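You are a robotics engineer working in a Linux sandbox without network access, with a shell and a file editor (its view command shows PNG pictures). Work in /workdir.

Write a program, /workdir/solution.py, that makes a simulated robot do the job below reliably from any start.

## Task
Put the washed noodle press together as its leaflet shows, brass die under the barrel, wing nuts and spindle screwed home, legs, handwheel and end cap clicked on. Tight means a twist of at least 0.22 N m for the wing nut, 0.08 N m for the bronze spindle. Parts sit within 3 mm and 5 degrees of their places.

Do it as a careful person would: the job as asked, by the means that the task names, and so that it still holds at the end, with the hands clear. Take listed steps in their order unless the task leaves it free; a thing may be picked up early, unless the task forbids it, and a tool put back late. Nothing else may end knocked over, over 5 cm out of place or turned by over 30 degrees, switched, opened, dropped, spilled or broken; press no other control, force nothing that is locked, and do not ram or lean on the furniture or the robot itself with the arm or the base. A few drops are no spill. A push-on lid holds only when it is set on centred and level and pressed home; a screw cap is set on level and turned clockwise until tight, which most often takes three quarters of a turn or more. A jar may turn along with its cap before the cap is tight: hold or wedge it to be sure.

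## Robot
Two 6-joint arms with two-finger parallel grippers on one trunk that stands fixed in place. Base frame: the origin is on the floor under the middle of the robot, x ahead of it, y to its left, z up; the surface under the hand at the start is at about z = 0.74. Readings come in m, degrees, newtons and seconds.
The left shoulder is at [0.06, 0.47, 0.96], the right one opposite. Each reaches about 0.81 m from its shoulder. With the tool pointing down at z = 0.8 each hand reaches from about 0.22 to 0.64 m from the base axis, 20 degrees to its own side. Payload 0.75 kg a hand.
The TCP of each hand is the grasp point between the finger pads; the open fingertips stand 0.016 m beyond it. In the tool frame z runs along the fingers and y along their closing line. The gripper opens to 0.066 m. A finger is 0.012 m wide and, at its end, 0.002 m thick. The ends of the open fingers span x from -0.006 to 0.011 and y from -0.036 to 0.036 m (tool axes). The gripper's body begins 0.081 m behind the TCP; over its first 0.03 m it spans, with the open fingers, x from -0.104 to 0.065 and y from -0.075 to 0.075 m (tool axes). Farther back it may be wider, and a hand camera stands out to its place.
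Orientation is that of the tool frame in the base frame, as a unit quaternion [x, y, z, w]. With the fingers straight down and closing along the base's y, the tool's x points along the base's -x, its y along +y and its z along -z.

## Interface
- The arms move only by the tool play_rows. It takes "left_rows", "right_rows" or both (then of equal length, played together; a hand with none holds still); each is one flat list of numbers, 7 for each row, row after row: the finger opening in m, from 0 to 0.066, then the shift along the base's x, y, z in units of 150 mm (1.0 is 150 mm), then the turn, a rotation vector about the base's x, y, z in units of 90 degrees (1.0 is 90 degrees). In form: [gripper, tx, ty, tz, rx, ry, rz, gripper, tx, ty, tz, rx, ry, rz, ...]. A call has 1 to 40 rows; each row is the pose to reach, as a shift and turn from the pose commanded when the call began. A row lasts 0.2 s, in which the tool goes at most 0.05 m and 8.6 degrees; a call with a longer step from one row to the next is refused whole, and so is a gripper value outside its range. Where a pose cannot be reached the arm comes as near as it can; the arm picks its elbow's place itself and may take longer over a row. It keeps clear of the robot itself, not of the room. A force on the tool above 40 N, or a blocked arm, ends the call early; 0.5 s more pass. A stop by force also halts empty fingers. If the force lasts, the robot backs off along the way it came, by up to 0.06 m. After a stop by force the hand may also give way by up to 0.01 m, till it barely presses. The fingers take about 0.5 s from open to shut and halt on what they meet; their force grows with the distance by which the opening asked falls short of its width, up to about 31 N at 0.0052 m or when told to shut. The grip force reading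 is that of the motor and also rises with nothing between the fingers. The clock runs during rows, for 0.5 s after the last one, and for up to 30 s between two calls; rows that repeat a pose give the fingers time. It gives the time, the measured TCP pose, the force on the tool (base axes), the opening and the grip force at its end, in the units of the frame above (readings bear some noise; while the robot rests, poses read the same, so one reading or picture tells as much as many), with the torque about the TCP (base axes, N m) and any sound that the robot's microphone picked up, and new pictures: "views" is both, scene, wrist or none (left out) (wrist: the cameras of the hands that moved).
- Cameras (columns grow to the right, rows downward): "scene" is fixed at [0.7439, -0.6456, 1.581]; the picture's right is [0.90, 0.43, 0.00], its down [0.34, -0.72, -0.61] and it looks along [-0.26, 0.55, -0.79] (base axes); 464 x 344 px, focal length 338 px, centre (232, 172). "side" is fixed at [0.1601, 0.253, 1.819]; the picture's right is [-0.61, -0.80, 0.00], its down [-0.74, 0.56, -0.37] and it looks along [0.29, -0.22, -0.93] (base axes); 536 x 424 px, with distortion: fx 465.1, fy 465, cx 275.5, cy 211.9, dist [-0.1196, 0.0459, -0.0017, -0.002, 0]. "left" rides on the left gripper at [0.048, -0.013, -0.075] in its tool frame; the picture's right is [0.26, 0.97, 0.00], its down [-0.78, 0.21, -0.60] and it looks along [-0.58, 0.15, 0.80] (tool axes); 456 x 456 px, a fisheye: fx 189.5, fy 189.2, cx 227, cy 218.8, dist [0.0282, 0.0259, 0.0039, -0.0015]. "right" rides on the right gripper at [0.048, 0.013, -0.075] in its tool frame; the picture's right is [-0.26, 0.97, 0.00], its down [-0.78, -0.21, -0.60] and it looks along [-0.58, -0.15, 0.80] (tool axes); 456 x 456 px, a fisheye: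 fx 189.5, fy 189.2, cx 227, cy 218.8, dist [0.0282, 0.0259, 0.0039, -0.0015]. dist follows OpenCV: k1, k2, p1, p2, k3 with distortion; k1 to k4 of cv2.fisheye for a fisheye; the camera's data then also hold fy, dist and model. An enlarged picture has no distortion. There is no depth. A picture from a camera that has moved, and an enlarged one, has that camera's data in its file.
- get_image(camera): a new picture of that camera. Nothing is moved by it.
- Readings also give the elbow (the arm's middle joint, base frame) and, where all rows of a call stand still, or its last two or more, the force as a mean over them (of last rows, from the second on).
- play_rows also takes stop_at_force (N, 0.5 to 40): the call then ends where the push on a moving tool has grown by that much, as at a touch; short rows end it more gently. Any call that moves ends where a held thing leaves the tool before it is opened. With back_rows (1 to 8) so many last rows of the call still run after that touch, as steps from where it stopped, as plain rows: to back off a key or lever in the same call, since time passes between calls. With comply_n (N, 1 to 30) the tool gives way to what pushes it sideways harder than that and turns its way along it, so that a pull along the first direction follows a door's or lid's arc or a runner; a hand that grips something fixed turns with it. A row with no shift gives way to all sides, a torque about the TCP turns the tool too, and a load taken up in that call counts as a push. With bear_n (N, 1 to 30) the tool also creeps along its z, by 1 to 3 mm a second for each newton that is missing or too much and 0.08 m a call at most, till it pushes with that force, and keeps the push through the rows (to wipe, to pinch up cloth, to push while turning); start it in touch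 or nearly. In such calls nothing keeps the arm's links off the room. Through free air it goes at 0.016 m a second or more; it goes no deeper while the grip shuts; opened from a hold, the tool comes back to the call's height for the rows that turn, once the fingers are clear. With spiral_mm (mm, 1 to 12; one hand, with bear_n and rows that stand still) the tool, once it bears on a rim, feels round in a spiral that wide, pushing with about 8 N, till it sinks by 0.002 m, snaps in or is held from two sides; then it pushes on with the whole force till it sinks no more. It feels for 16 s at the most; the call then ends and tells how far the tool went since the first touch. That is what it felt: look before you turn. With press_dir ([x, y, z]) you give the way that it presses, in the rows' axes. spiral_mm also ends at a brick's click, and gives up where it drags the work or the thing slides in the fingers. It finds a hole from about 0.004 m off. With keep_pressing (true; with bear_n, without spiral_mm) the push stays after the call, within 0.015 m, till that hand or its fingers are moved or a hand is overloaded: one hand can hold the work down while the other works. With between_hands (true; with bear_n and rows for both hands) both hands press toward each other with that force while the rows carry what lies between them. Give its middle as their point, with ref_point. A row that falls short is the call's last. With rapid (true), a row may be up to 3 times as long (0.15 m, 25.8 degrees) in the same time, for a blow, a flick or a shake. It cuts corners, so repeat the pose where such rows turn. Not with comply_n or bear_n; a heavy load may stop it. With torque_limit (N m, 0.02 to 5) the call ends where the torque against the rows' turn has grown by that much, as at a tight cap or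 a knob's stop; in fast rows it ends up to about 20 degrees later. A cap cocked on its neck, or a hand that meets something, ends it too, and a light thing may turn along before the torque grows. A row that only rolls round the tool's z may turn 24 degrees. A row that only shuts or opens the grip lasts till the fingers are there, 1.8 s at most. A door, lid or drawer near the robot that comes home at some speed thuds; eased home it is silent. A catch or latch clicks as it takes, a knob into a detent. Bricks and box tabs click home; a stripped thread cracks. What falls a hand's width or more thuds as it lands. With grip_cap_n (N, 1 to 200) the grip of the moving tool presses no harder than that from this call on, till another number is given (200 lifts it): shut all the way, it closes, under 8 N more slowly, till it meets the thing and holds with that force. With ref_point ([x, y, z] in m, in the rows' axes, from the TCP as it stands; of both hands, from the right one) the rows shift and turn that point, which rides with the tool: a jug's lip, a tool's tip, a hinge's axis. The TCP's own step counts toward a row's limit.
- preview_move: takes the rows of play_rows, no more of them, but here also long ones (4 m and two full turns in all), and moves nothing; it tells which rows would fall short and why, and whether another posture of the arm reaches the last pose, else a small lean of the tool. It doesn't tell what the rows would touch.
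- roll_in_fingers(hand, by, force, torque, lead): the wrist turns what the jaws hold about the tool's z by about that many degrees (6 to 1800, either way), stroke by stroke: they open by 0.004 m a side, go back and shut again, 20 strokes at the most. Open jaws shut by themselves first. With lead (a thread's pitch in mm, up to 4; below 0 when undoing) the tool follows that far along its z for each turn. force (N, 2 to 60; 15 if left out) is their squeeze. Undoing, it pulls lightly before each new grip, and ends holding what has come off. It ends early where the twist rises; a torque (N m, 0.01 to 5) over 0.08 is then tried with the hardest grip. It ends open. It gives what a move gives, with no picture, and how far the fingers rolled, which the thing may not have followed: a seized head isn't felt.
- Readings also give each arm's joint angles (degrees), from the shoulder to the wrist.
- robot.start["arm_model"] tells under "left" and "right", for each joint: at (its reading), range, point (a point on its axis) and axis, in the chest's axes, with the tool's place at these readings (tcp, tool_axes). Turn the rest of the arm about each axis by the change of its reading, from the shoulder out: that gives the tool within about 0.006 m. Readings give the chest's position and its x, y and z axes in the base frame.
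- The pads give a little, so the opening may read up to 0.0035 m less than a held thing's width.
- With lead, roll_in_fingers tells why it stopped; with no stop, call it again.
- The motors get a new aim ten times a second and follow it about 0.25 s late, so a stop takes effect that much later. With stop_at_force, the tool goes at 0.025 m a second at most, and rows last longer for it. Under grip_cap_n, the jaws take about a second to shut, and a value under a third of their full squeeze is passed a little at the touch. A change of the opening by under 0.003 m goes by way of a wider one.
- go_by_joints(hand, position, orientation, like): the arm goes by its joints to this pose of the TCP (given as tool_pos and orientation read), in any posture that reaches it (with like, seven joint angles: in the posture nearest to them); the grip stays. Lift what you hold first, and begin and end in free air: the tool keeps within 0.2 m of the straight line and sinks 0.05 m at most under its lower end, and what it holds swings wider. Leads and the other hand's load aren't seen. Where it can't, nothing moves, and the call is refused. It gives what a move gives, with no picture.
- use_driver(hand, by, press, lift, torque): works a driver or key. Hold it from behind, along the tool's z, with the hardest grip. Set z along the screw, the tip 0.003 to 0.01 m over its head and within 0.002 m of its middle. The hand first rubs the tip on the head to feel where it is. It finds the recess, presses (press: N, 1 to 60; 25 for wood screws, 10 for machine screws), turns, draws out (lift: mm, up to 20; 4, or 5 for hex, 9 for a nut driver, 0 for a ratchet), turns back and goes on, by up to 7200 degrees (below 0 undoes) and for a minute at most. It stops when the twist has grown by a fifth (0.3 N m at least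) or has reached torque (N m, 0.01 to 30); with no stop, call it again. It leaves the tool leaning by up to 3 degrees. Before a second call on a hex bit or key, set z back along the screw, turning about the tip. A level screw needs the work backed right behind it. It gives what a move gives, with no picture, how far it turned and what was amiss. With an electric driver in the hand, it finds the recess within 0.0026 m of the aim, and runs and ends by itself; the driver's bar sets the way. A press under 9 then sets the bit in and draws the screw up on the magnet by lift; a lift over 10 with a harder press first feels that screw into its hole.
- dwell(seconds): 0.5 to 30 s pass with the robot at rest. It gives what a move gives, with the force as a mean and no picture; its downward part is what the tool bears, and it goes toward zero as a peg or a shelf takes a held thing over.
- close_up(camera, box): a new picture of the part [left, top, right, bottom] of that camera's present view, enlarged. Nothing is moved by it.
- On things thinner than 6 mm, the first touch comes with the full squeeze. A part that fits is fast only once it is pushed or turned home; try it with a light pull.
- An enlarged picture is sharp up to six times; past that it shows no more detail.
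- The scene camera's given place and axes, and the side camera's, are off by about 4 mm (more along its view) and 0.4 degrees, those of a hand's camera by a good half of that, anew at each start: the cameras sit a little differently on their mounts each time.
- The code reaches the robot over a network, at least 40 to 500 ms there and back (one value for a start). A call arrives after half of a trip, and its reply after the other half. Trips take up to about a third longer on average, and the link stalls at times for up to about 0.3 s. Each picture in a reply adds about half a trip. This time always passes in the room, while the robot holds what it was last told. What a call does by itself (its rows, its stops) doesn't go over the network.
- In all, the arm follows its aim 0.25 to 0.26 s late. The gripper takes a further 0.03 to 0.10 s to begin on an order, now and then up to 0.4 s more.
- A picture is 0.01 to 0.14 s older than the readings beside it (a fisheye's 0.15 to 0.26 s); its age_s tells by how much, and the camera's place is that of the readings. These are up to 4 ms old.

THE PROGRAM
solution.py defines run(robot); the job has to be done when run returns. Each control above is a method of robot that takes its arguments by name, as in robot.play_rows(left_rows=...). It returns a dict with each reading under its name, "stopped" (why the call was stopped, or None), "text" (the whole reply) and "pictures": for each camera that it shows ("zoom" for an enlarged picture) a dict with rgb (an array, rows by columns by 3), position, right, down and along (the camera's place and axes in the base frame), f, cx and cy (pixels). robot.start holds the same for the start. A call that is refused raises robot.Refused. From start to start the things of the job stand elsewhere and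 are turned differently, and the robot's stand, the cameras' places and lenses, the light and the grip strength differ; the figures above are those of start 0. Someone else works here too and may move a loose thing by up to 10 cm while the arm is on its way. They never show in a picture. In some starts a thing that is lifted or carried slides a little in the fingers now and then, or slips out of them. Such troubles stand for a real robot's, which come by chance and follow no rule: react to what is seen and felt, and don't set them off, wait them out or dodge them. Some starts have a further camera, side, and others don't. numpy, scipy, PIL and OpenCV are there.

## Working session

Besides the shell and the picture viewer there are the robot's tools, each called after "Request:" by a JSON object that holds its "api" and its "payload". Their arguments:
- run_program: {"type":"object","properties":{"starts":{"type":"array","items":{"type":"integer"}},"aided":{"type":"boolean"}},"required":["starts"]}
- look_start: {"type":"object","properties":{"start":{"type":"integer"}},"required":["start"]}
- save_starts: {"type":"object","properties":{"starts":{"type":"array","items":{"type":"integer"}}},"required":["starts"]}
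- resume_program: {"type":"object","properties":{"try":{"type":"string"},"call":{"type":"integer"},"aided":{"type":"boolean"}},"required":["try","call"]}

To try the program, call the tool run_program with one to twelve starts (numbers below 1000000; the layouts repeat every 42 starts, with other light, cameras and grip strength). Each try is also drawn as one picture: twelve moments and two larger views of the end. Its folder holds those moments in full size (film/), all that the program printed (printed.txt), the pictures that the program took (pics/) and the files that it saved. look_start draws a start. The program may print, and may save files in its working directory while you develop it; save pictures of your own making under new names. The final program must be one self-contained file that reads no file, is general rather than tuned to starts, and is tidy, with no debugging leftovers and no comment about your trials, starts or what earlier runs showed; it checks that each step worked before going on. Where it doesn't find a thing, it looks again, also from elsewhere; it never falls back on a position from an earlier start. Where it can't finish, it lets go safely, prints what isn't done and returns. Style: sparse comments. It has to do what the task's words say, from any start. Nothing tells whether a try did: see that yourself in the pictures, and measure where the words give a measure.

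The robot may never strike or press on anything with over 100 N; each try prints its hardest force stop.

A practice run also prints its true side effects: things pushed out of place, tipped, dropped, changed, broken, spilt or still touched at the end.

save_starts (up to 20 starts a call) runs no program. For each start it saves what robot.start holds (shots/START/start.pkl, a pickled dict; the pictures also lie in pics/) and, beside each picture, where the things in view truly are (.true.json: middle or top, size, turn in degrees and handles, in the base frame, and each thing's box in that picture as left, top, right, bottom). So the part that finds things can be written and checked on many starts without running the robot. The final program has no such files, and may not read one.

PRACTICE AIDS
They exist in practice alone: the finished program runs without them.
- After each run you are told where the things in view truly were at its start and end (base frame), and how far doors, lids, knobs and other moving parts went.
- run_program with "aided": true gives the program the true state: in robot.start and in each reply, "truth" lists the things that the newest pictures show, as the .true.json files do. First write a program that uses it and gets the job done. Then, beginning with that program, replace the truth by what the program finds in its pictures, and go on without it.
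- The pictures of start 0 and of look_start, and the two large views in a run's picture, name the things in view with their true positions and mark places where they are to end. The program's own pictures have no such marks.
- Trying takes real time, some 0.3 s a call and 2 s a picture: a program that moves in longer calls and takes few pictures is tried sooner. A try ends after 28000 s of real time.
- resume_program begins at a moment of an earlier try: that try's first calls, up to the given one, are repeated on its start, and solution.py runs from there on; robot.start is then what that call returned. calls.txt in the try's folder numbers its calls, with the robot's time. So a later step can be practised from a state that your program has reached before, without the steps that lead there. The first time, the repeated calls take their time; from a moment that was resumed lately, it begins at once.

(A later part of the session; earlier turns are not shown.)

```bash
cd /workdir; cat src/g_work.py
```

```text
# ---------------------------------------------------------------- looking and handling

SURE, PASSABLE = 0.7, 0.6
HOVER = 9 * MM


class Gone(Setback):
    """A thing is not where it was."""


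def root(cov):
    return np.linalg.cholesky(cov + np.diag([0.1 * MM] * 3 + [0.02 * DEG] * 3) ** 2)


def moved_pivot(spread, old, new):
    """Errors given as shift and turn about one point, as they look about another."""
    return np.vstack([spread[:3] - skews(new - old) @ spread[3:], spread[3:]])


def aligned(T, like, period):
    """T turned about its own axis, by what leaves it looking the same, to be nearest to like."""
    turn = yaw_of(inv(T) @ like)
    return spin(T, turn - wrap(turn, period) if period else turn)


class Seat:
    """Where a part goes: its pose, the heights above it where it meets an opening, and what takes it up."""

    def __init__(self, pose, entries=(), host=None, click=False, clear=0.0, force=0, period=None):
        self.period = period
        self.pose, self.entries, self.host, self.click = pose, [e * MM for e in entries], host, click
        self.force = 24 if click else force
        self.clear = max([clear * MM] + self.entries)


class Workplace:
    """The two arms, the cameras and what is known of the bench."""

    def __init__(self, robot):
        self.link, self.scene = Link(robot), Scene()
        self.arms = [Arm(self.link, hand) for hand in HANDS]
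        self.fixed = {name: View(picture) for name, picture in robot.start["pictures"].items() if name not in HANDS}
        self.parks = {arm.hand: self.best_park(arm) for arm in self.arms}
        self.active, self.base = list(self.arms), None

    # ---- moving

    def best_park(self, arm):
        side = 1 if arm.hand == "left" else -1
        P = grid(np.arange(0.28, 0.72, 0.02), np.arange(-0.44, 0.5, 0.02), BENCH + 0.02).reshape(-1, 3)

        def hides(T):
            bodies = arm_bodies(arm.shoulder, arm.joints(T))
            return sum((2 if name == "scene" else 1) * (view.hidden(P, bodies) & view.inside(view.project(P))).sum() for name, view in self.fixed.items())

        parks = [frame(arm.shoulder + [0.24 * np.cos(a), 0.24 * np.sin(a), 0.1], tool_turn(a, 0)) for a in side * DEG * np.array([-20, 10, 55, -50, -80])]
        return min(parks, key=hides)

    def travel(self, arm, goal):
        for other in self.active:
            if other is not arm:
                self.park(other)
        self.active = [arm]
        load = (arm.held.shape, arm.held.pose) if arm.held else None
        arm.follow(route(self.scene, arm, goal, max(arm.opening, arm.width), load), learn=False)

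    def park(self, arm):
        if arm in self.active:
            arm.follow(route(self.scene, arm, arm.true_of(self.parks[arm.hand]), arm.width), learn=False)
            self.active = [a for a in self.active if a is not arm]

    # ---- finding

    def tiles(self, name):
        """Enlarged pictures of the whole bench from a fixed camera."""
        lens = self.fixed[name]
        P = np.concatenate([grid(np.linspace(*WORK_AREA[:, 0], 20), np.linspace(*WORK_AREA[:, 1], 40), z) for z in (BENCH, BENCH + 0.06)])
        uv = lens.project(P.reshape(-1, 3))
        uv = uv[lens.inside(uv, 0)]
        size, views = lens.size / 2.6, []
        if len(uv) < 50:
            return views
        low, high = uv.min(0), np.maximum(uv.max(0), uv.min(0) + size)
        counts = np.ceil((high - low) / (size - 6)).astype(int)
        for corner in itertools.product(*(np.linspace(low[k], high[k] - size[k], counts[k]) for k in (0, 1))):
            box = np.r_[corner, corner + size]
            if np.all((uv > box[:2]) & (uv < box[2:]), 1).sum() > 12:
                box = np.clip(box, 0, np.tile(lens.size, 2)).astype(int).tolist()
                views.append(View(self.link.call("close_up", camera=name, box=box)["pictures"]["zoom"]))
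        for view in views:
            view.pose = lens.pose @ inv(lens.given) @ view.given
            view.blockers = [b for arm in self.arms for b in arm_bodies(arm.shoulder, arm.angles)]
        return views

    def fixed_views(self):
        for arm in self.arms:
            self.park(arm)
        return {name: views for name in self.fixed for views in [self.tiles(name)] if views}

    def find_base(self, groups):
        fits = []
        for views in groups.values():
            for score, T in search([Sheet(views)], KINDS["base"])[:1]:
                fit = fit_body(views, SHAPES["base"], T, spread_of([4, 4, 0], [0, 0, 2]))
                DEV.note("base", score, fit.quality, fit.count)  # dev
                if score > PASSABLE and fit.quality > 0.45:
                    fits.append(fit)
        if not fits:
            return False
        best = max(fits, key=lambda f: f.quality * f.count).pose
        agreeing = [gap(best, f.pose) for f in fits if abs(gap(best, f.pose)[5]) < 3 * DEG]
        self.base = Thing(KINDS["base"], nudged(best, np.mean(agreeing, 0)))
        self.base.fitted = True
        for name, views in groups.items():
            before = views[0].pose.copy()
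            fit = fit_camera(views, [self.base.body], before, spread_of(6, 0.45))
            self.fixed[name].pose = fit.pose @ inv(before) @ self.fixed[name].pose
        return True

    def claim(self, sheets, thing):
        self.scene.things.append(thing)
        for sheet in sheets:
            sheet.cover(*thing.body)

    def find_all(self, groups, least):
        """Searches the pictures for every part; tells the names of those not found."""
        sheets, missing = [Sheet(views) for views in groups], []
        self.scene.things = []
        self.claim(sheets, self.base)
        for kind in list(KINDS.values())[1:]:
            found = []
            for score, T in search(sheets, kind):
                if score > least and len(found) < kind.count and self.vacant(kind, T):
                    DEV.note("found", kind.name, score, T[:2, 3], yaw_of(T) / DEG, quiet=True)  # dev
                    found.append(Thing(kind, T))
                    self.claim(sheets, found[-1])
                    if kind.name == "seal":
                        self.claim(sheets, Thing(None, flat(*T[:2, 3], BENCH), SHAPES["stand"]))
            missing += [kind.name] * (kind.count - len(found)) * (kind.name != "holder")
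        self.scene.map_clutter(sheets)
        return missing

    def vacant(self, kind, T):
        P = apply(T, kind.inner)
        return all(t.shape.distance(apply(inv(t.pose), P)).min() > -1 * MM for t in self.scene.things)

    def locate(self, arm, views, tool, things):
        """The true pose of the hand, from known things in its pictures."""
        q = arm.angles
        spread = 1.3 * root(arm.misreading.predict(q)[1] + np.diag([0.6 * MM] * 3 + [0.2 * DEG] * 3) ** 2)
        rest = [(t.shape, t.pose, 2 * MM) for t in self.scene.things if t not in things]
        fit = fit_camera(views, [t.body for t in things], tool, spread, rest)
        DEV.note("locate", fit.quality, fit.count, gap(tool, fit.pose) / UNITS)  # dev
        if fit.quality < 0.4 or fit.count < 50:
            return None
        loose = 0.0 if all(t.fitted for t in things) else 1.5 * MM
        arm.misreading.add(q, gap(arm.read, fit.pose), fit.cov + np.diag([loose, loose, loose, 0, 0, 0]) ** 2)
        return fit.pose

    def overlook(self, arm, centre, height, tilt, swing=0.0, sharp=False):
        """Looks down on a part of the bench; gives the pictures once the hand's pose in them is known."""
        out = unit((centre - arm.shoulder) * [1, 1, 0])
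        T = frame(centre * [1, 1, 0] + UP * (BENCH + height), tool_turn(np.arctan2(out[1], out[0]) + swing, tilt))
        while arm.margin(T) < 0.02 and norm(T[:3, 3] - arm.shoulder) > 0.3:
            T = shifted(T, -0.01 * out)
        while self.scene.room(arm, T, OPEN, close=False)[0] < 0.025 and T[2, 3] < BENCH + 0.36:
            T = shifted(T, 0.015 * UP - 0.008 * out)
        arm.opening = OPEN
        self.travel(arm, T)
        spots = [centre + rot(UP * a) @ out * 0.07 for a in (-2.2, 2.2)] if sharp else []
        views, tool = arm.views(*[(spot, 0.13) for spot in spots], whole=True)
        found = self.locate(arm, views, tool, self.scene.things)
        DEV.show("overlook", views[-1:], [t.body for t in self.scene.things])  # dev
        return views if found is not None else None

    def survey(self):
        for arm in self.arms:
            arm.resync()
        groups = self.fixed_views()
        if not self.find_base(groups):
            raise Setback("the press base is not to be seen")
        groups = list(groups.values())
        missing = self.find_all(groups, SURE)
        DEV.note("missing", missing)  # dev
        axis = self.base.pose[:3, 3]
        for arm in self.arms:
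            side = 1 if arm.hand == "left" else -1
            for centre, height, tilt, swing in ((axis + [-0.08, side * 0.08, 0], 0.22, 12, 0), (axis + [-0.07, side * 0.07, 0], 0.18, 32, 25 * side),
                                                (np.array([0.42, side * 0.24, BENCH]), 0.2, 12, -25 * side)):
                self.overlook(arm, centre, height, tilt * DEG, swing * DEG)
        for spots in (((0.4, 0.36), (0.62, 0.3), (0.42, 0.1), (0.42, -0.1), (0.62, -0.28), (0.4, -0.34)), ((0.5, -0.4), (0.5, -0.15), (0.5, 0.15), (0.5, 0.43))):
            if missing:
                looks = [self.overlook(self.arms[y < 0], np.array([x, y, BENCH]), 0.22, 0.0, sharp=True) for x, y in spots]
                groups += [views for views in looks if views]
                missing = self.find_all(groups, SURE)
        if missing:
            missing = self.find_all(groups, PASSABLE)
        if missing:
            raise Setback("not found: " + ", ".join(missing))

    def painted(self, views, thing, T):
        """How well the colour at T suits the thing."""
        view = views[0]
        P = apply(T, thing.kind.inner)
        P = P[view.inside(view.project(P)) & ~view.hidden(P, self.scene.covers(thing))]
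        bench = bench_colour(view)
        return float(paint_match(tones_of(view.colours(P), bench), thing.kind.paint).mean()) if len(P) > 5 and bench is not None else 0.5

    def sight(self, arm, thing, doubt):
        """Where a thing on the bench seems to stand from the hand's believed pose."""
        centre = apply(thing.pose, thing.shape.middle)
        views, tool = arm.views((centre, thing.shape.radius + 0.022))
        own = spread_of([doubt, doubt, 0.3], [0, 0, doubt * 0.03 / thing.kind.size * bool(thing.kind.period)])
        hand = moved_pivot(1.2 * root(arm.misreading.predict(arm.angles)[1]), tool[:3, 3], centre)
        fit = fit_body(views, thing.shape, thing.pose, root(own @ own.T + hand @ hand.T), self.scene.covers(thing), most=70)
        paint = self.painted(views, thing, fit.pose)
        DEV.note("sight", thing.name, fit.quality, fit.count, paint, gap(thing.pose, fit.pose) / UNITS)  # dev
        DEV.show("sight", views, [(thing.shape, fit.pose)])  # dev
        if fit.quality < 0.42:
            raise Gone(f"the {thing.name} is not where it was")
        upright = flat(*fit.pose[:2, 3], thing.pose[2, 3], yaw_of(fit.pose))
        true = upright @ inv(fit.pose) @ tool
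        cov = moved_pivot(root(fit.cov + own @ own.T + np.diag([2 * MM, 2 * MM, 0.3 * MM, 0, 0, 3 * DEG]) ** 2), centre, tool[:3, 3])
        arm.misreading.add(arm.angles, gap(arm.read, true), cov @ cov.T)
        thing.pose = upright
        return true

    # ---- taking and setting down

    def steer(self, arm, tool, aim):
        """The read pose that brings the hand from its true pose now, tool, to aim."""
        return arm.read_of(nudged(aim, gap(tool, arm.true_of(arm.read))))

    def take(self, plan, thing):
        arm, grasp = plan.arm, plan.grasp
        turn = yaw_of(inv(thing.pose) @ plan.source)
        away = standoff(self.scene, arm, plan.source @ grasp.pose, grasp.opening, thing)[0]
        arm.opening = grasp.opening
        self.travel(arm, shifted(plan.source @ grasp.pose, away))
        tool = self.sight(arm, thing, 4)
        aim = spin(thing.pose, turn) @ grasp.pose
        arm.line(self.steer(arm, tool, shifted(aim, 0.85 * away)), self.steer(arm, tool, shifted(aim, 3 * MM * UP)))
        tool = self.sight(arm, thing, 1)
        aim = self.steer(arm, tool, spin(thing.pose, turn) @ grasp.pose)
        for _ in range(3):
            arm.line(aim)
            DEV.note("at grasp", gap(aim, arm.read) / UNITS)  # dev
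            if norm(gap(aim, arm.read)[:3]) < 2 * MM:
                break
        arm.grip(min(grasp.opening, grasp.width + 5 * MM), 0.0, force=grasp.force)
        DEV.note("width", arm.width / MM, arm.reading("gripper_force"))  # dev
        if not -4.5 * MM < arm.width - grasp.width < 3 * MM:
            raise Setback(f"the fingers missed the {thing.name}")
        miss = gap(aim, arm.read)
        arm.held = Thing(thing.kind, inv(nudged(grasp.pose, np.r_[plan.source[:3, :3].T @ miss[:3] * [1, 0, 1], 0, 0, 0])))
        arm.held.pose[1, 3] = inv(grasp.pose)[1, 3]
        self.scene.things.remove(thing)
        arm.lift(0.03)
        DEV.note("load", arm.load)  # dev
        views, tool = arm.views((apply(arm.true_of(arm.read) @ arm.held.pose, thing.shape.middle), thing.shape.radius + 0.02))
        self.feel(arm, views, tool, 2.0)

    def feel(self, arm, views, tool, doubt):
        """Measures how the held thing lies in the hand; where it has slid, it is sought farther down."""
        held, covers = arm.held, self.scene.covers()
        turn = np.kron(np.eye(2), tool[:3, :3])

        def fit_from(T, doubt):
            spread = turn @ spread_of([doubt, 0.4 * doubt, doubt], [0.5 * doubt, 1.5 * doubt, 0.5 * doubt])
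            spread = moved_pivot(spread, tool[:3, 3], apply(T, held.shape.middle))
            if held.kind.period:
                spread = np.c_[spread, np.r_[0, 0, 0, T[:3, 2]] * doubt * (0.7 if held.kind.large else 3) * DEG]
            return fit_body(views, held.shape, T, spread, covers, most=50)

        T = tool @ held.pose
        fit = fit_from(T, doubt)
        if fit.quality < max(0.52, held.quality - 0.12):
            slides = np.arange(0, min(held.shape.high[2], 0.036), 7 * MM)
            starts = [nudged(T, np.r_[-slide * T[:3, 2], pitch * DEG * tool[:3, 1]], tool[:3, 3]) for slide in slides for pitch in (0, -9, 9)]
            other = max((fit_from(start, 2.5) for start in starts), key=lambda f: f.quality * min(f.count, 0.7 * fit.count + 1))
            DEV.note("sought", fit.quality, other.quality, other.count, gap(T, other.pose) / UNITS)  # dev
            fit = other if other.quality > fit.quality + 0.07 else fit
        pose = inv(tool) @ (fit.pose if held.kind.period else aligned(fit.pose, T, 0))
        DEV.note("feel", fit.quality, fit.count, gap(held.pose, pose) / UNITS)  # dev
        DEV.show("feel", views, [(held.shape, fit.pose)])  # dev
        if fit.quality < 0.38:
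            raise Gone(f"the {held.name} is not in the hand as it should be")
        held.pose, held.quality = pose, fit.quality

    def measure(self, arm, seat, doubt):
        """The hand's true pose by the seat, with the held thing and the seat measured in the same pictures."""
        held = arm.held
        centre = (apply(arm.true_of(arm.read) @ held.pose, held.shape.middle) + seat.pose[:3, 3] + UP * seat.clear) / 2
        views, tool = arm.views((centre, held.shape.radius + 0.03), whole=True)
        self.feel(arm, views[:1], tool, doubt)
        for view in views:
            view.blockers.append((held.shape, tool @ held.pose, 1 * MM))
        true = self.locate(arm, views, tool, [t for t in self.scene.things if t.fitted or not seat.host])
        if true is None:
            raise Setback("the press can't be made out from here")
        if seat.host:
            host = seat.host
            fit = fit_body(views[:1], host.shape, host.pose, spread_of([0.6, 0.6, 0.3], 0), self.scene.covers(host))
            DEV.note("host", fit.quality, fit.count, gap(host.pose, fit.pose)[:3] / MM)  # dev
            if fit.quality > 0.4:
                true = shifted(true, host.pose[:3, 3] - fit.pose[:3, 3])
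        DEV.show("measure", views, [t.body for t in self.scene.things] + [(held.shape, true @ held.pose)])  # dev
        return true

    def seek(self, arm, over, widest):
        """Bears lightly on a rim and feels round the read pose over in a spiral; tells whether the held thing sank."""
        level = arm.read[2, 3]
        over = shifted(over, (level - over[2, 3] - 0.5 * MM) * UP)
        radii = np.sqrt(np.arange(0.6 ** 2, widest ** 2, 0.27))
        spiral = np.c_[np.cos(6 * radii), np.sin(6 * radii), 0 * radii] * radii[:, None] * MM
        for stretch in np.array_split(spiral, len(spiral) // 5 + 1):
            arm.follow([arm.joints(shifted(over, d)) for d in stretch], learn=False, force=-4 * UP)
            DEV.note("seek", norm(stretch[-1]) / MM, gap(over, arm.read) / UNITS, arm.reading("ft_force"))  # dev
            if arm.read[2, 3] < level - 1.3 * MM:
                return True
        return False

    def rock(self, arm, angle):
        """Bears lightly and turns the held thing to and fro."""
        here, centre = arm.read, (arm.true_of(arm.read) @ arm.held.pose)[:3, 3]
        turns = angle * np.sin(np.arange(1, 13) * np.pi / 6)
        arm.follow([arm.joints(nudged(here, np.r_[-0.5 * MM * UP, a * UP], centre)) for a in turns], learn=False, force=-4 * UP)

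    def lower(self, arm, seated, entries):
        """Lowers the hand to a read pose through openings at these heights; tells how far it stays above."""
        def sink(stop):
            arm.line(shifted(seated, stop * UP), pace=3 * MM, learn=False)
            DEV.note("lowered", stop / MM, gap(seated, arm.read) / UNITS)  # dev
            return arm.read[2, 3] - seated[2, 3]

        for entry in entries:
            stop = max(entry - 6 * MM, -1.5 * MM)
            left = sink(stop)
            if left > entry - min(2.5 * MM, 0.4 * entry):
                if self.seek(arm, seated, 4.3 if entry > 6 * MM else 2.2):
                    seated = shifted(seated, (arm.read - seated)[:3, 3] * [1, 1, 0])
                elif entry > 6 * MM:
                    return left
            if arm.held.kind.large and entry > 0.015:
                for angle in (1, 2, 3):
                    left = sink(entry - 11 * MM)
                    if left > entry - 8 * MM:
                        self.rock(arm, angle * DEG)
                    else:
                        break
                else:
                    return left
        left = sink(-1.5 * MM)
        if left > 4.5 * MM:
            self.rock(arm, 1 * DEG)
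            left = sink(-3 * MM)
        return left

    def clicked(self, since):
        """Whether the last that was heard of a catch, after so many sounds, is that it took."""
        return [s for s in self.link.sounds[since:] if s in ("snap", "pop")][-1:] == ["snap"]

    def press(self, arm, since, most):
        """Presses down, harder by steps until a catch takes, and eases off slowly."""
        q, force = arm.angles, 0.0
        for level in (6, 11, 17, 24):
            if self.clicked(since) or level > most:
                break
            arm.push(q, [-UP * f for f in np.linspace(force, level, 5)[1:]])
            q, force = arm.angles, level
            DEV.note("pressed", force, arm.reading("ft_force"))  # dev
        if force:
            arm.push(q, [-UP * f for f in np.linspace(force, 1.5, int(force / 2) + 2)[1:]])

    def put(self, plan, seat):
        arm, held = plan.arm, plan.arm.held
        since = len(self.link.sounds)
        goal = aligned(seat.pose, plan.goal, held.kind.period if seat.period is None else seat.period)
        high = UP * (seat.clear + HOVER)
        self.travel(arm, shifted(goal, high + 5 * MM * UP) @ inv(held.pose))
        for k in range(4):
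            tool = self.measure(arm, seat, 0.7 if k else 1.5)
            aim = goal @ inv(held.pose)
            miss = gap(tool @ held.pose, goal)
            DEV.note("hover", miss / UNITS)  # dev
            if k and norm(miss[:2]) < 2 * MM and norm(miss[3:]) < 2 * DEG:
                break
            arm.line(self.steer(arm, tool, shifted(aim, high)))
        seated = self.steer(arm, tool, aim)
        for k in range(3):
            arm.line(shifted(seated, UP * (seat.clear + (4 - k) * MM)))
            miss = gap(seated, arm.read)
            DEV.note("above", miss / UNITS)  # dev
            if norm(miss[:2]) < 0.6 * MM:
                break
        inside = self.lower(arm, seated, seat.entries) / MM
        if seat.force:
            self.press(arm, since, seat.force)
            DEV.note("clicked", self.clicked(since), gap(seated, arm.read) / UNITS)  # dev
        DEV.note("inside", inside)  # dev
        tool = self.measure(arm, seat, 1.0)  # dev
        DEV.note("seen at", gap(goal, tool @ held.pose) / UNITS)  # dev
        return goal

    def let_go(self, arm, grasp, pose):
        thing, arm.held, arm.load = arm.held, None, 0.0
        thing.pose = pose
        self.scene.things.append(thing)
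        arm.grip(grasp.release)
        self.withdraw(arm, thing)
        return thing

    def withdraw(self, arm, thing):
        away = standoff(self.scene, arm, arm.true_of(arm.read), arm.opening, thing)[0]
        arm.line(shifted(arm.read, away), learn=False)

    def inspect(self, arm, thing):
        """How far a fitted thing seems to be from its pose."""
        centre = apply(thing.pose, thing.shape.middle)
        views, tool = arm.views((centre, thing.shape.radius + 0.03), whole=True)
        self.locate(arm, views, tool, [t for t in self.scene.things if t.fitted and t is not thing])
        fit = fit_body(views[:1], thing.shape, thing.pose, spread_of([1.5, 1.5, 3], [4, 4, 4 * bool(thing.kind.period)]), self.scene.covers(thing))
        DEV.note("inspect", thing.name, fit.quality, fit.count, gap(thing.pose, fit.pose) / UNITS)  # dev
        DEV.show("inspect", views[:1], [(thing.shape, fit.pose)])  # dev
        return fit

    def fit(self, thing, seat):
        """Brings a thing to its seat, by way of the bench if need be."""
        for _ in range(3):
            plan = plan_move(self.scene, self.arms, thing, seat.pose, seat.clear + HOVER, seat.period)
            DEV.note("PLAN", thing.name, plan.arm.hand, plan.cost, plan.resting, "tilt", 180 - lean_of(plan.grasp.pose) / DEG, plan.goal[:2, 3])  # dev
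            self.take(plan, thing)
            thing = self.let_go(plan.arm, plan.grasp, self.put(plan, Seat(plan.goal) if plan.resting else seat))
            if not plan.resting:
                thing.fitted = True
                self.inspect(plan.arm, thing)
                return thing
```

```bash
cd /workdir; cat src/h_screw.py src/i_job.py; cat dev/lib.py; cat solution.py
```

```text
# ---------------------------------------------------------------- screwing

TURN = 2 * np.pi


class Swing:
    """A hand's clockwise stroke about an upright axis: its tilt, and the azimuths from first down to last."""

    def __init__(self, arm, tilt, first, last):
        self.arm, self.tilt, self.first, self.last = arm, tilt, first, last
        self.now = (first + last) / 2

    @property
    def span(self):
        return self.first - self.last


class Screw:
    """A part on its thread: its pose when home, how far it has to go, and where the fingers take it (mm)."""

    def __init__(self, thing, home, travel, tip, opening):
        self.thing, self.home, self.travel, self.tip, self.opening = thing, home, travel * MM, tip, opening * MM

    @property
    def height(self):
        return self.thing.pose[2, 3] - self.home[2, 3]

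    def tool(self, tilt, azimuth, height=None):
        """The tool's pose on the part. Wings are tall enough to be taken at one level all the way down."""
        height = 0.0 if self.thing.kind.period else self.height if height is None else height
        return frame(self.home[:3, 3] + UP * height) @ pinch(self.tip, 10, tilt, azimuth)


def best_swing(scene, arms, screw):
    """The longest stroke that is within reach and has room, with no more tilt than is worth it."""
    swings = []
    scene.things.remove(screw.thing)
    for arm, tilt in itertools.product(arms, np.arange(0, 71, 2.5) * DEG):
        out = screw.home[:2, 3] - arm.shoulder[:2]
        azimuths = np.arctan2(out[1], out[0]) + np.arange(120, -121, -3) * DEG
        low, high = (np.array([screw.tool(tilt, a, height) for a in azimuths]) for height in (0.0, screw.travel))
        free = np.minimum(arm.margin(low), arm.margin(high)) > 7 * MM
        free[free] = scene.room(arm, low[free], screw.opening) > 6 * MM
        for good, run in itertools.groupby(range(len(free)), free.__getitem__):
            run = list(run)
            if good and len(run) > 10:
                swings.append(Swing(arm, tilt, azimuths[run[0]], azimuths[run[-1]]))
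    scene.things.append(screw.thing)
    if not swings:
        raise Setback(f"no hand can turn the {screw.thing.name}")
    best = max(swings, key=lambda s: min(s.span, 170 * DEG) - 0.7 * s.tilt)
    spare = max(best.span - 150 * DEG, 0.15 * (best.span - 60 * DEG), 0) / 2
    return Swing(best.arm, best.tilt, best.first - spare, best.last + spare)


def stroke_ends(swing, wings, most):
    """The azimuths of a stroke that takes wings at this yaw by their tips or their hub, and leaves them so for the next."""
    def firm(lead):
        lead = np.abs(wrap(lead, np.pi))
        return (lead < 7 * DEG) | (lead > 58 * DEG)

    lead, steps = swing.first + np.pi / 2 - wings, np.arange(0, swing.span + 1e-6, 2 * DEG)
    skips = steps[firm(lead - steps) & (steps < swing.span - 28 * DEG)]
    skip = skips[0] if len(skips) else 0.0
    turns = steps[(steps <= min(swing.span - skip, most)) & (steps >= 28 * DEG)]
    turn = turns[firm(lead + turns)].max(initial=0) or turns[-1]
    return swing.first - skip, swing.first - skip - turn


class Screwing(Workplace):
    """Turns parts with a leaning hand, which swings about the thread's axis."""

    def watch(self, arm, screw, locate=True):
        """Measures the part's height on its thread and the yaw of its wings."""
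        thing, winged = screw.thing, bool(screw.thing.kind.period)
        views, tool = arm.views((apply(thing.pose, thing.shape.middle), thing.shape.radius + 0.014), whole=locate)
        if locate:
            self.locate(arm, views, tool, [t for t in self.scene.things if t.fitted and t is not thing])
        rises = np.array([-1.5, 1.5] if winged else [-6, -3, 0, 3]) * MM
        yaws = np.arange(0, np.pi, 12 * DEG) if winged else [0.0]
        spread, covers = spread_of([0.8, 0.8, 1.5], [0, 0, 6 * winged]), self.scene.covers(thing)
        fits = [fit_body(views[:1], thing.shape, thing.pose @ flat(0, 0, z, yaw), spread, covers) for z in rises for yaw in yaws]
        fit = max(fits, key=lambda f: f.quality)
        DEV.note("watch", fit.quality, fit.count, (fit.pose - screw.home)[:3, 3] / MM, wrap(yaw_of(fit.pose), np.pi) / DEG)  # dev
        DEV.show("watch", views[:1], [(thing.shape, fit.pose)])  # dev
        if fit.quality < 0.28:
            raise Setback(f"the {thing.name} is not to be seen on its thread")
        thing.pose = flat(*screw.home[:2, 3], max(fit.pose[2, 3], screw.home[2, 3]), yaw_of(fit.pose))

    def swing_to(self, swing, screw, azimuth, **options):
        arm, count = swing.arm, int(abs(azimuth - swing.now) / (7.5 * DEG)) + 2
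        path = [arm.joints(arm.read_of(screw.tool(swing.tilt, a))) for a in np.linspace(swing.now, azimuth, count)[1:]]
        try:
            arm.follow(path, learn=False, **options)
        finally:
            closing = arm.true_of(arm.read)[:3, 1]
            middle = (swing.now + azimuth) / 2
            swing.now = middle + wrap(np.arctan2(-closing[0], closing[1]) - middle)

    def straddle(self, swing, screw):
        """Sets the open fingers round the part, and learns where the hand truly is along the stroke."""
        arm, swing.now = swing.arm, (swing.first + swing.last) / 2
        aim = screw.tool(swing.tilt, swing.now)
        away = standoff(self.scene, arm, aim, screw.opening, screw.thing)[0]
        arm.opening = screw.opening
        self.travel(arm, shifted(aim, away))
        self.watch(arm, screw)
        aim = screw.tool(swing.tilt, swing.now)
        arm.line(arm.read_of(shifted(aim, 0.8 * away)), arm.read_of(shifted(aim, 3 * MM * UP)))
        self.watch(arm, screw)
        for azimuth in (swing.last, swing.first) if swing.span > 45 * DEG else ():
            self.swing_to(swing, screw, azimuth)
            self.watch(arm, screw)

    def stroke(self, swing, screw, first, last, squeeze, push):
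        """Takes hold, turns, lets go and swings back; tells how far the hand turned."""
        arm = swing.arm
        if abs(first - swing.now) > 1 * DEG:
            self.swing_to(swing, screw, first)
        try:
            arm.grip(0.0, force=squeeze)
            width, before = arm.width, arm.twist  # dev
            if arm.width > 0.012:
                self.swing_to(swing, screw, last, force=-push * UP)
            DEV.note("stroke", (first - swing.now) / DEG, "w", width / MM, arm.width / MM, "twist", before, arm.twist, gap(arm.read_of(screw.tool(swing.tilt, swing.now)), arm.read)[:3] / MM)  # dev
        except Stopped:
            pass
        turn = first - swing.now
        arm.grip(screw.opening)
        self.swing_to(swing, screw, swing.first)
        return turn

    def screw_nut(self, screw):
        """Tight is when the nut stays behind in a stroke with the hardest grip, which carries well over 0.22 N m."""
        swing, nut = best_swing(self.scene, self.arms, screw), screw.thing
        DEV.note("SWING", swing.arm.hand, swing.tilt / DEG, swing.span / DEG)  # dev
        self.straddle(swing, screw)
        turned, idle, near = 0.0, 0, False
        for count in range(120):
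            wings, near = yaw_of(nut.pose), near or screw.height < 1.8 * MM
            ends = stroke_ends(swing, wings, 64 * DEG if near else np.pi)
            turn = self.stroke(swing, screw, *ends, 200 if near else 20, 3.0 * (turned < TURN))
            self.watch(swing.arm, screw, count % 6 == 5)
            gain = wrap(wings - yaw_of(nut.pose) - turn / 2, np.pi) + turn / 2
            turned += gain
            DEV.note("gain", gain / DEG, turned / TURN, near)  # dev
            idle = idle + 1 if abs(gain) < 12 * DEG and turn > 27 * DEG else 0
            if idle > 1 and not near:
                idle, near = 0, True
            if idle > 1 and screw.height < 2.8 * MM:
                return self.withdraw(swing.arm, nut)
            if idle > 5:
                break
        raise Setback("the wing nut does not get tight")

    def screw_spindle(self, screw):
        swing, thing, turned = best_swing(self.scene, self.arms, screw), screw.thing, 0.0
        DEV.note("SWING", swing.arm.hand, swing.tilt / DEG, swing.span / DEG)  # dev
        self.straddle(swing, screw)
        while turned < 12 * TURN:
            for _ in range(int(TURN / swing.span / 2) + 1):
                turned += self.stroke(swing, screw, swing.first, swing.last, 15, 3.0 * (turned < TURN))
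            self.watch(swing.arm, screw)
            DEV.note("turned", turned / TURN)  # dev
            DEV.low = getattr(DEV, "low", 0) + (screw.height < 1.5 * MM)  # dev
            if DEV.low > 4: break  # dev
        self.withdraw(swing.arm, thing)
# ---------------------------------------------------------------- the job

class Job(Screwing):
    def at(self, x, y, z):
        """A pose on the press, in mm from the foot of its axis."""
        return self.base.pose @ frame(np.array([x, y + AXIS_Y, z]) * MM)

    def loose(self, name):
        return [t for t in self.scene.named(name) if not t.fitted]

    def part(self, name):
        return self.scene.named(name)[0]

    def fit_leg(self):
        legs = [t.pose[:3, 3] for t in self.scene.named("leg") if t.fitted]
        seats = [T for T in (self.at(x, y, 16) for x, y in PEGS) if all(norm(T[:3, 3] - p) > 0.01 for p in legs)]
        seat = max(seats, key=lambda T: min(norm(T[:3, 3] - arm.shoulder) for arm in self.arms))
        leg = min(self.loose("leg"), key=lambda t: norm(t.pose[:3, 3] - self.arms[0].shoulder))
        self.fit(leg, Seat(seat, [16], self.base, click=True))

    def fit_nut(self):
        nuts = [t.pose[:3, 3] for t in self.scene.named("wing nut") if t.fitted]
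        homes = [T for T in (self.at(x, 0, 198) for x in (-POST_X, POST_X)) if all(norm(T[:3, 3] - p) > 0.02 for p in nuts)]
        home = max(homes, key=lambda T: min(norm(T[:3, 3] - arm.shoulder) for arm in self.arms))
        nut = self.fit(self.loose("wing nut")[0], Seat(shifted(home, 6.5 * MM * UP), [5.5], self.part("table"), period=0))
        self.screw_nut(Screw(nut, home, 7, 5, 52))

    def fit_spindle(self):
        spindle = self.fit(self.part("spindle"), Seat(self.at(0, 0, 192), [6], self.part("yoke")))
        self.screw_spindle(Screw(spindle, self.at(0, 0, 178), 20, 33, 46))

    def steps(self):
        def simple(name, x, y, z, entries, host, **options):
            return name, lambda: self.fit(self.loose(name)[0], Seat(self.at(x, y, z), entries, self.part(host), **options))

        return [("leg", self.fit_leg)] * 4 + [
            simple("dish", 0, 0, 16, [4], "base"),
            simple("table", 0, 0, 76, [11], "base", force=6),
            simple("seal", 0, 0, 84, [10], "table"),
            simple("brass die", 0, 0, 84, [10], "table"),
            simple("barrel", 0, 0, 89, [5], "table", clear=13),
            simple("piston", 0, 0, 102, [57], "barrel"),
            simple("lid", 0, 0, 152, [26, 7], "piston"),
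            simple("yoke", 0, 0, 184, [26], "table"),
            ("wing nut", self.fit_nut),
            ("wing nut", self.fit_nut),
            ("spindle", self.fit_spindle),
            simple("handwheel", 0, 0, 226, [29], "spindle", click=True),
            simple("end cap", 0, 0, 243, [12], "spindle", click=True),
            simple("black die", -RING_X, RING_Y - AXIS_Y, 16, [5], "base"),
            simple("white die", RING_X, RING_Y - AXIS_Y, 16, [5], "base"),
        ]
import pickle,sys,glob,os,time,traceback
class Dev:
    calls=0; n=0; t=0; job=None; shots=True; trace=[]
    def call(s,name,args,reply):
        s.calls+=1; s.t=reply.get('t',s.t)
        txt=reply['text']
        for line in txt.split('\n'):
            if any(w in line.lower() for w in('heard','stopped','reach')): s.note('  >>',line[:160])
        if 'truth' in reply: s.truth=reply['truth']
    def note(s,*a,quiet=False):
        f=lambda x: '['+' '.join(f'{v:.3f}' if np.abs(x).max()<1 and len(x)<3 else f'{v:.1f}' for v in x)+']' if isinstance(x,np.ndarray) else f'{x:.2f}' if isinstance(x,(float,np.floating)) else str(x)
        open('log.txt','a').write(f'{s.calls} {s.t:.0f}s '+' '.join(map(f,a))+'\n')
    def show(s,name,views,bodies):
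        if not s.shots: return
        os.makedirs('dbg',exist_ok=True)
        for k,v in enumerate(views): cv2.imwrite(f'dbg/{s.calls:04d}_{name}{k}.jpg',draw(v,bodies,1.3))
        pickle.dump(([ (v.rgb,{k:x for k,x in v.__dict__.items() if k not in('rgb','_slopes','blockers')},[(SNAME.get(id(b[0])),)+b[1:] for b in v.blockers]) for v in views],[(SNAME.get(id(b[0])),b[1]) for b in bodies]),open(f'dbg/{s.calls:04d}_{name}.pkl','wb')) if os.environ.get('KEEP') else None
DEV=Dev()
for _f in sorted(glob.glob('/workdir/src/[a-z]_*.py')): exec(compile(open(_f).read(),_f,'exec'))
UNITS=np.array([MM]*3+[DEG]*3)
ALLSH={**SHAPES,'f-':FINGER_SHAPES[-1],'f+':FINGER_SHAPES[1],'body':BODY_SHAPE,'limb':LIMB}; SNAME={id(v):k for k,v in ALLSH.items()}
np.set_printoptions(suppress=True,linewidth=200,precision=2)
from mont import mont
def draw(v,bodies,scale=1.5,others=(),im=None,col=(0,0,255)):
    if im is None: im=cv2.resize(v.rgb[:,:,::-1],None,fx=scale,fy=scale,interpolation=cv2.INTER_CUBIC)
    for s,T in bodies:
        P,D=v.visible_edges(s,T,[(o,p,-.12*MM) for o,p in bodies if p is not T]+list(others))
        if not len(P): continue
        for u in (v.project(P)+.5)*scale-.5: cv2.circle(im,tuple(int(round(a*8)) for a in u),7,col,-1,cv2.LINE_AA,3)
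    return im
def readpose(r,h): return frame(r[h+'_tool_pos'],Rotation.from_quat(r[h+'_orientation']).as_matrix())
SH={'left':np.array([.06,.47,.96]),'right':np.array([.06,-.47,.96])}
class Pk(pickle.Pickler):
    def persistent_id(s,o):
        if isinstance(o,Shape): return ('s',SNAME[id(o)])
        if isinstance(o,Kind): return ('k',o.name)
        if o is getattr(s,'robot',s): return ('r',0)
class Un(pickle.Unpickler):
    def persistent_load(s,p): return ALLSH[p[1]] if p[0]=='s' else KINDS[p[1]] if p[0]=='k' else s.robot
def save_state(job,k):
    sc=job.scene; keep=sc.apart,sc.height,sc.bare; sc.apart,sc.height,sc.bare=[a.astype(np.float16) for a in keep]
    pics=job.link.last.pop('pictures',None)
    with open(f'state_{k}.pkl','wb') as f: p=Pk(f); p.robot=job.link.robot; p.dump((job,k,DEV.calls,DEV.t))
    sc.apart,sc.height,sc.bare=keep; DEV.note('STATE',k,'call',DEV.calls)
def load_state(path,robot=None):
    with open(path,'rb') as f: u=Un(f); u.robot=robot; job,k,calls,t=u.load()
    sc=job.scene; sc.apart,sc.height,sc.bare=[a.astype(np.float32) for a in (sc.apart,sc.height,sc.bare)]
    return job,k,calls,t
def dev_run(robot,last=99,resume=None,extra=None):
    t0=time.time()
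    try:
        if resume:
            job,first,DEV.calls,DEV.t=load_state(resume,robot); job.link.last.update(robot.start)
            for a in job.arms: a.__dict__.setdefault('load',0.)
            for t in job.scene.things: t.__dict__.setdefault('quality',0.)
            for a in job.active:
                d=gap(a.command,a.read); DEV.note('resume gap',d/UNITS)
                a.resync()
        else:
            job=Job(robot); job.survey(); first=0
        DEV.job=job
        for k,(name,step) in enumerate(job.steps() if isinstance(first,int) else []):
            if k<first: continue
            save_state(job,k)
            if k>=last: break
            DEV.note('=== STEP',k,name); step()
        else:
            if isinstance(first,int): save_state(job,k+1)
        if extra: extra(job)
        msg='ok'
    except Exception as e:
        DEV.note('FAIL',traceback.format_exc()); msg='FAIL '+repr(e)[:100]
    print(msg,f'calls {DEV.calls} t {DEV.t:.0f} real {time.time()-t0:.0f} cpu {time.process_time():.0f}')
import sys; sys.path.insert(0,'/workdir/dev')
from lib import *
def run(robot):
    dev_run(robot,last=99,resume='/workdir/runs/016_start15/state_12.pkl')
```

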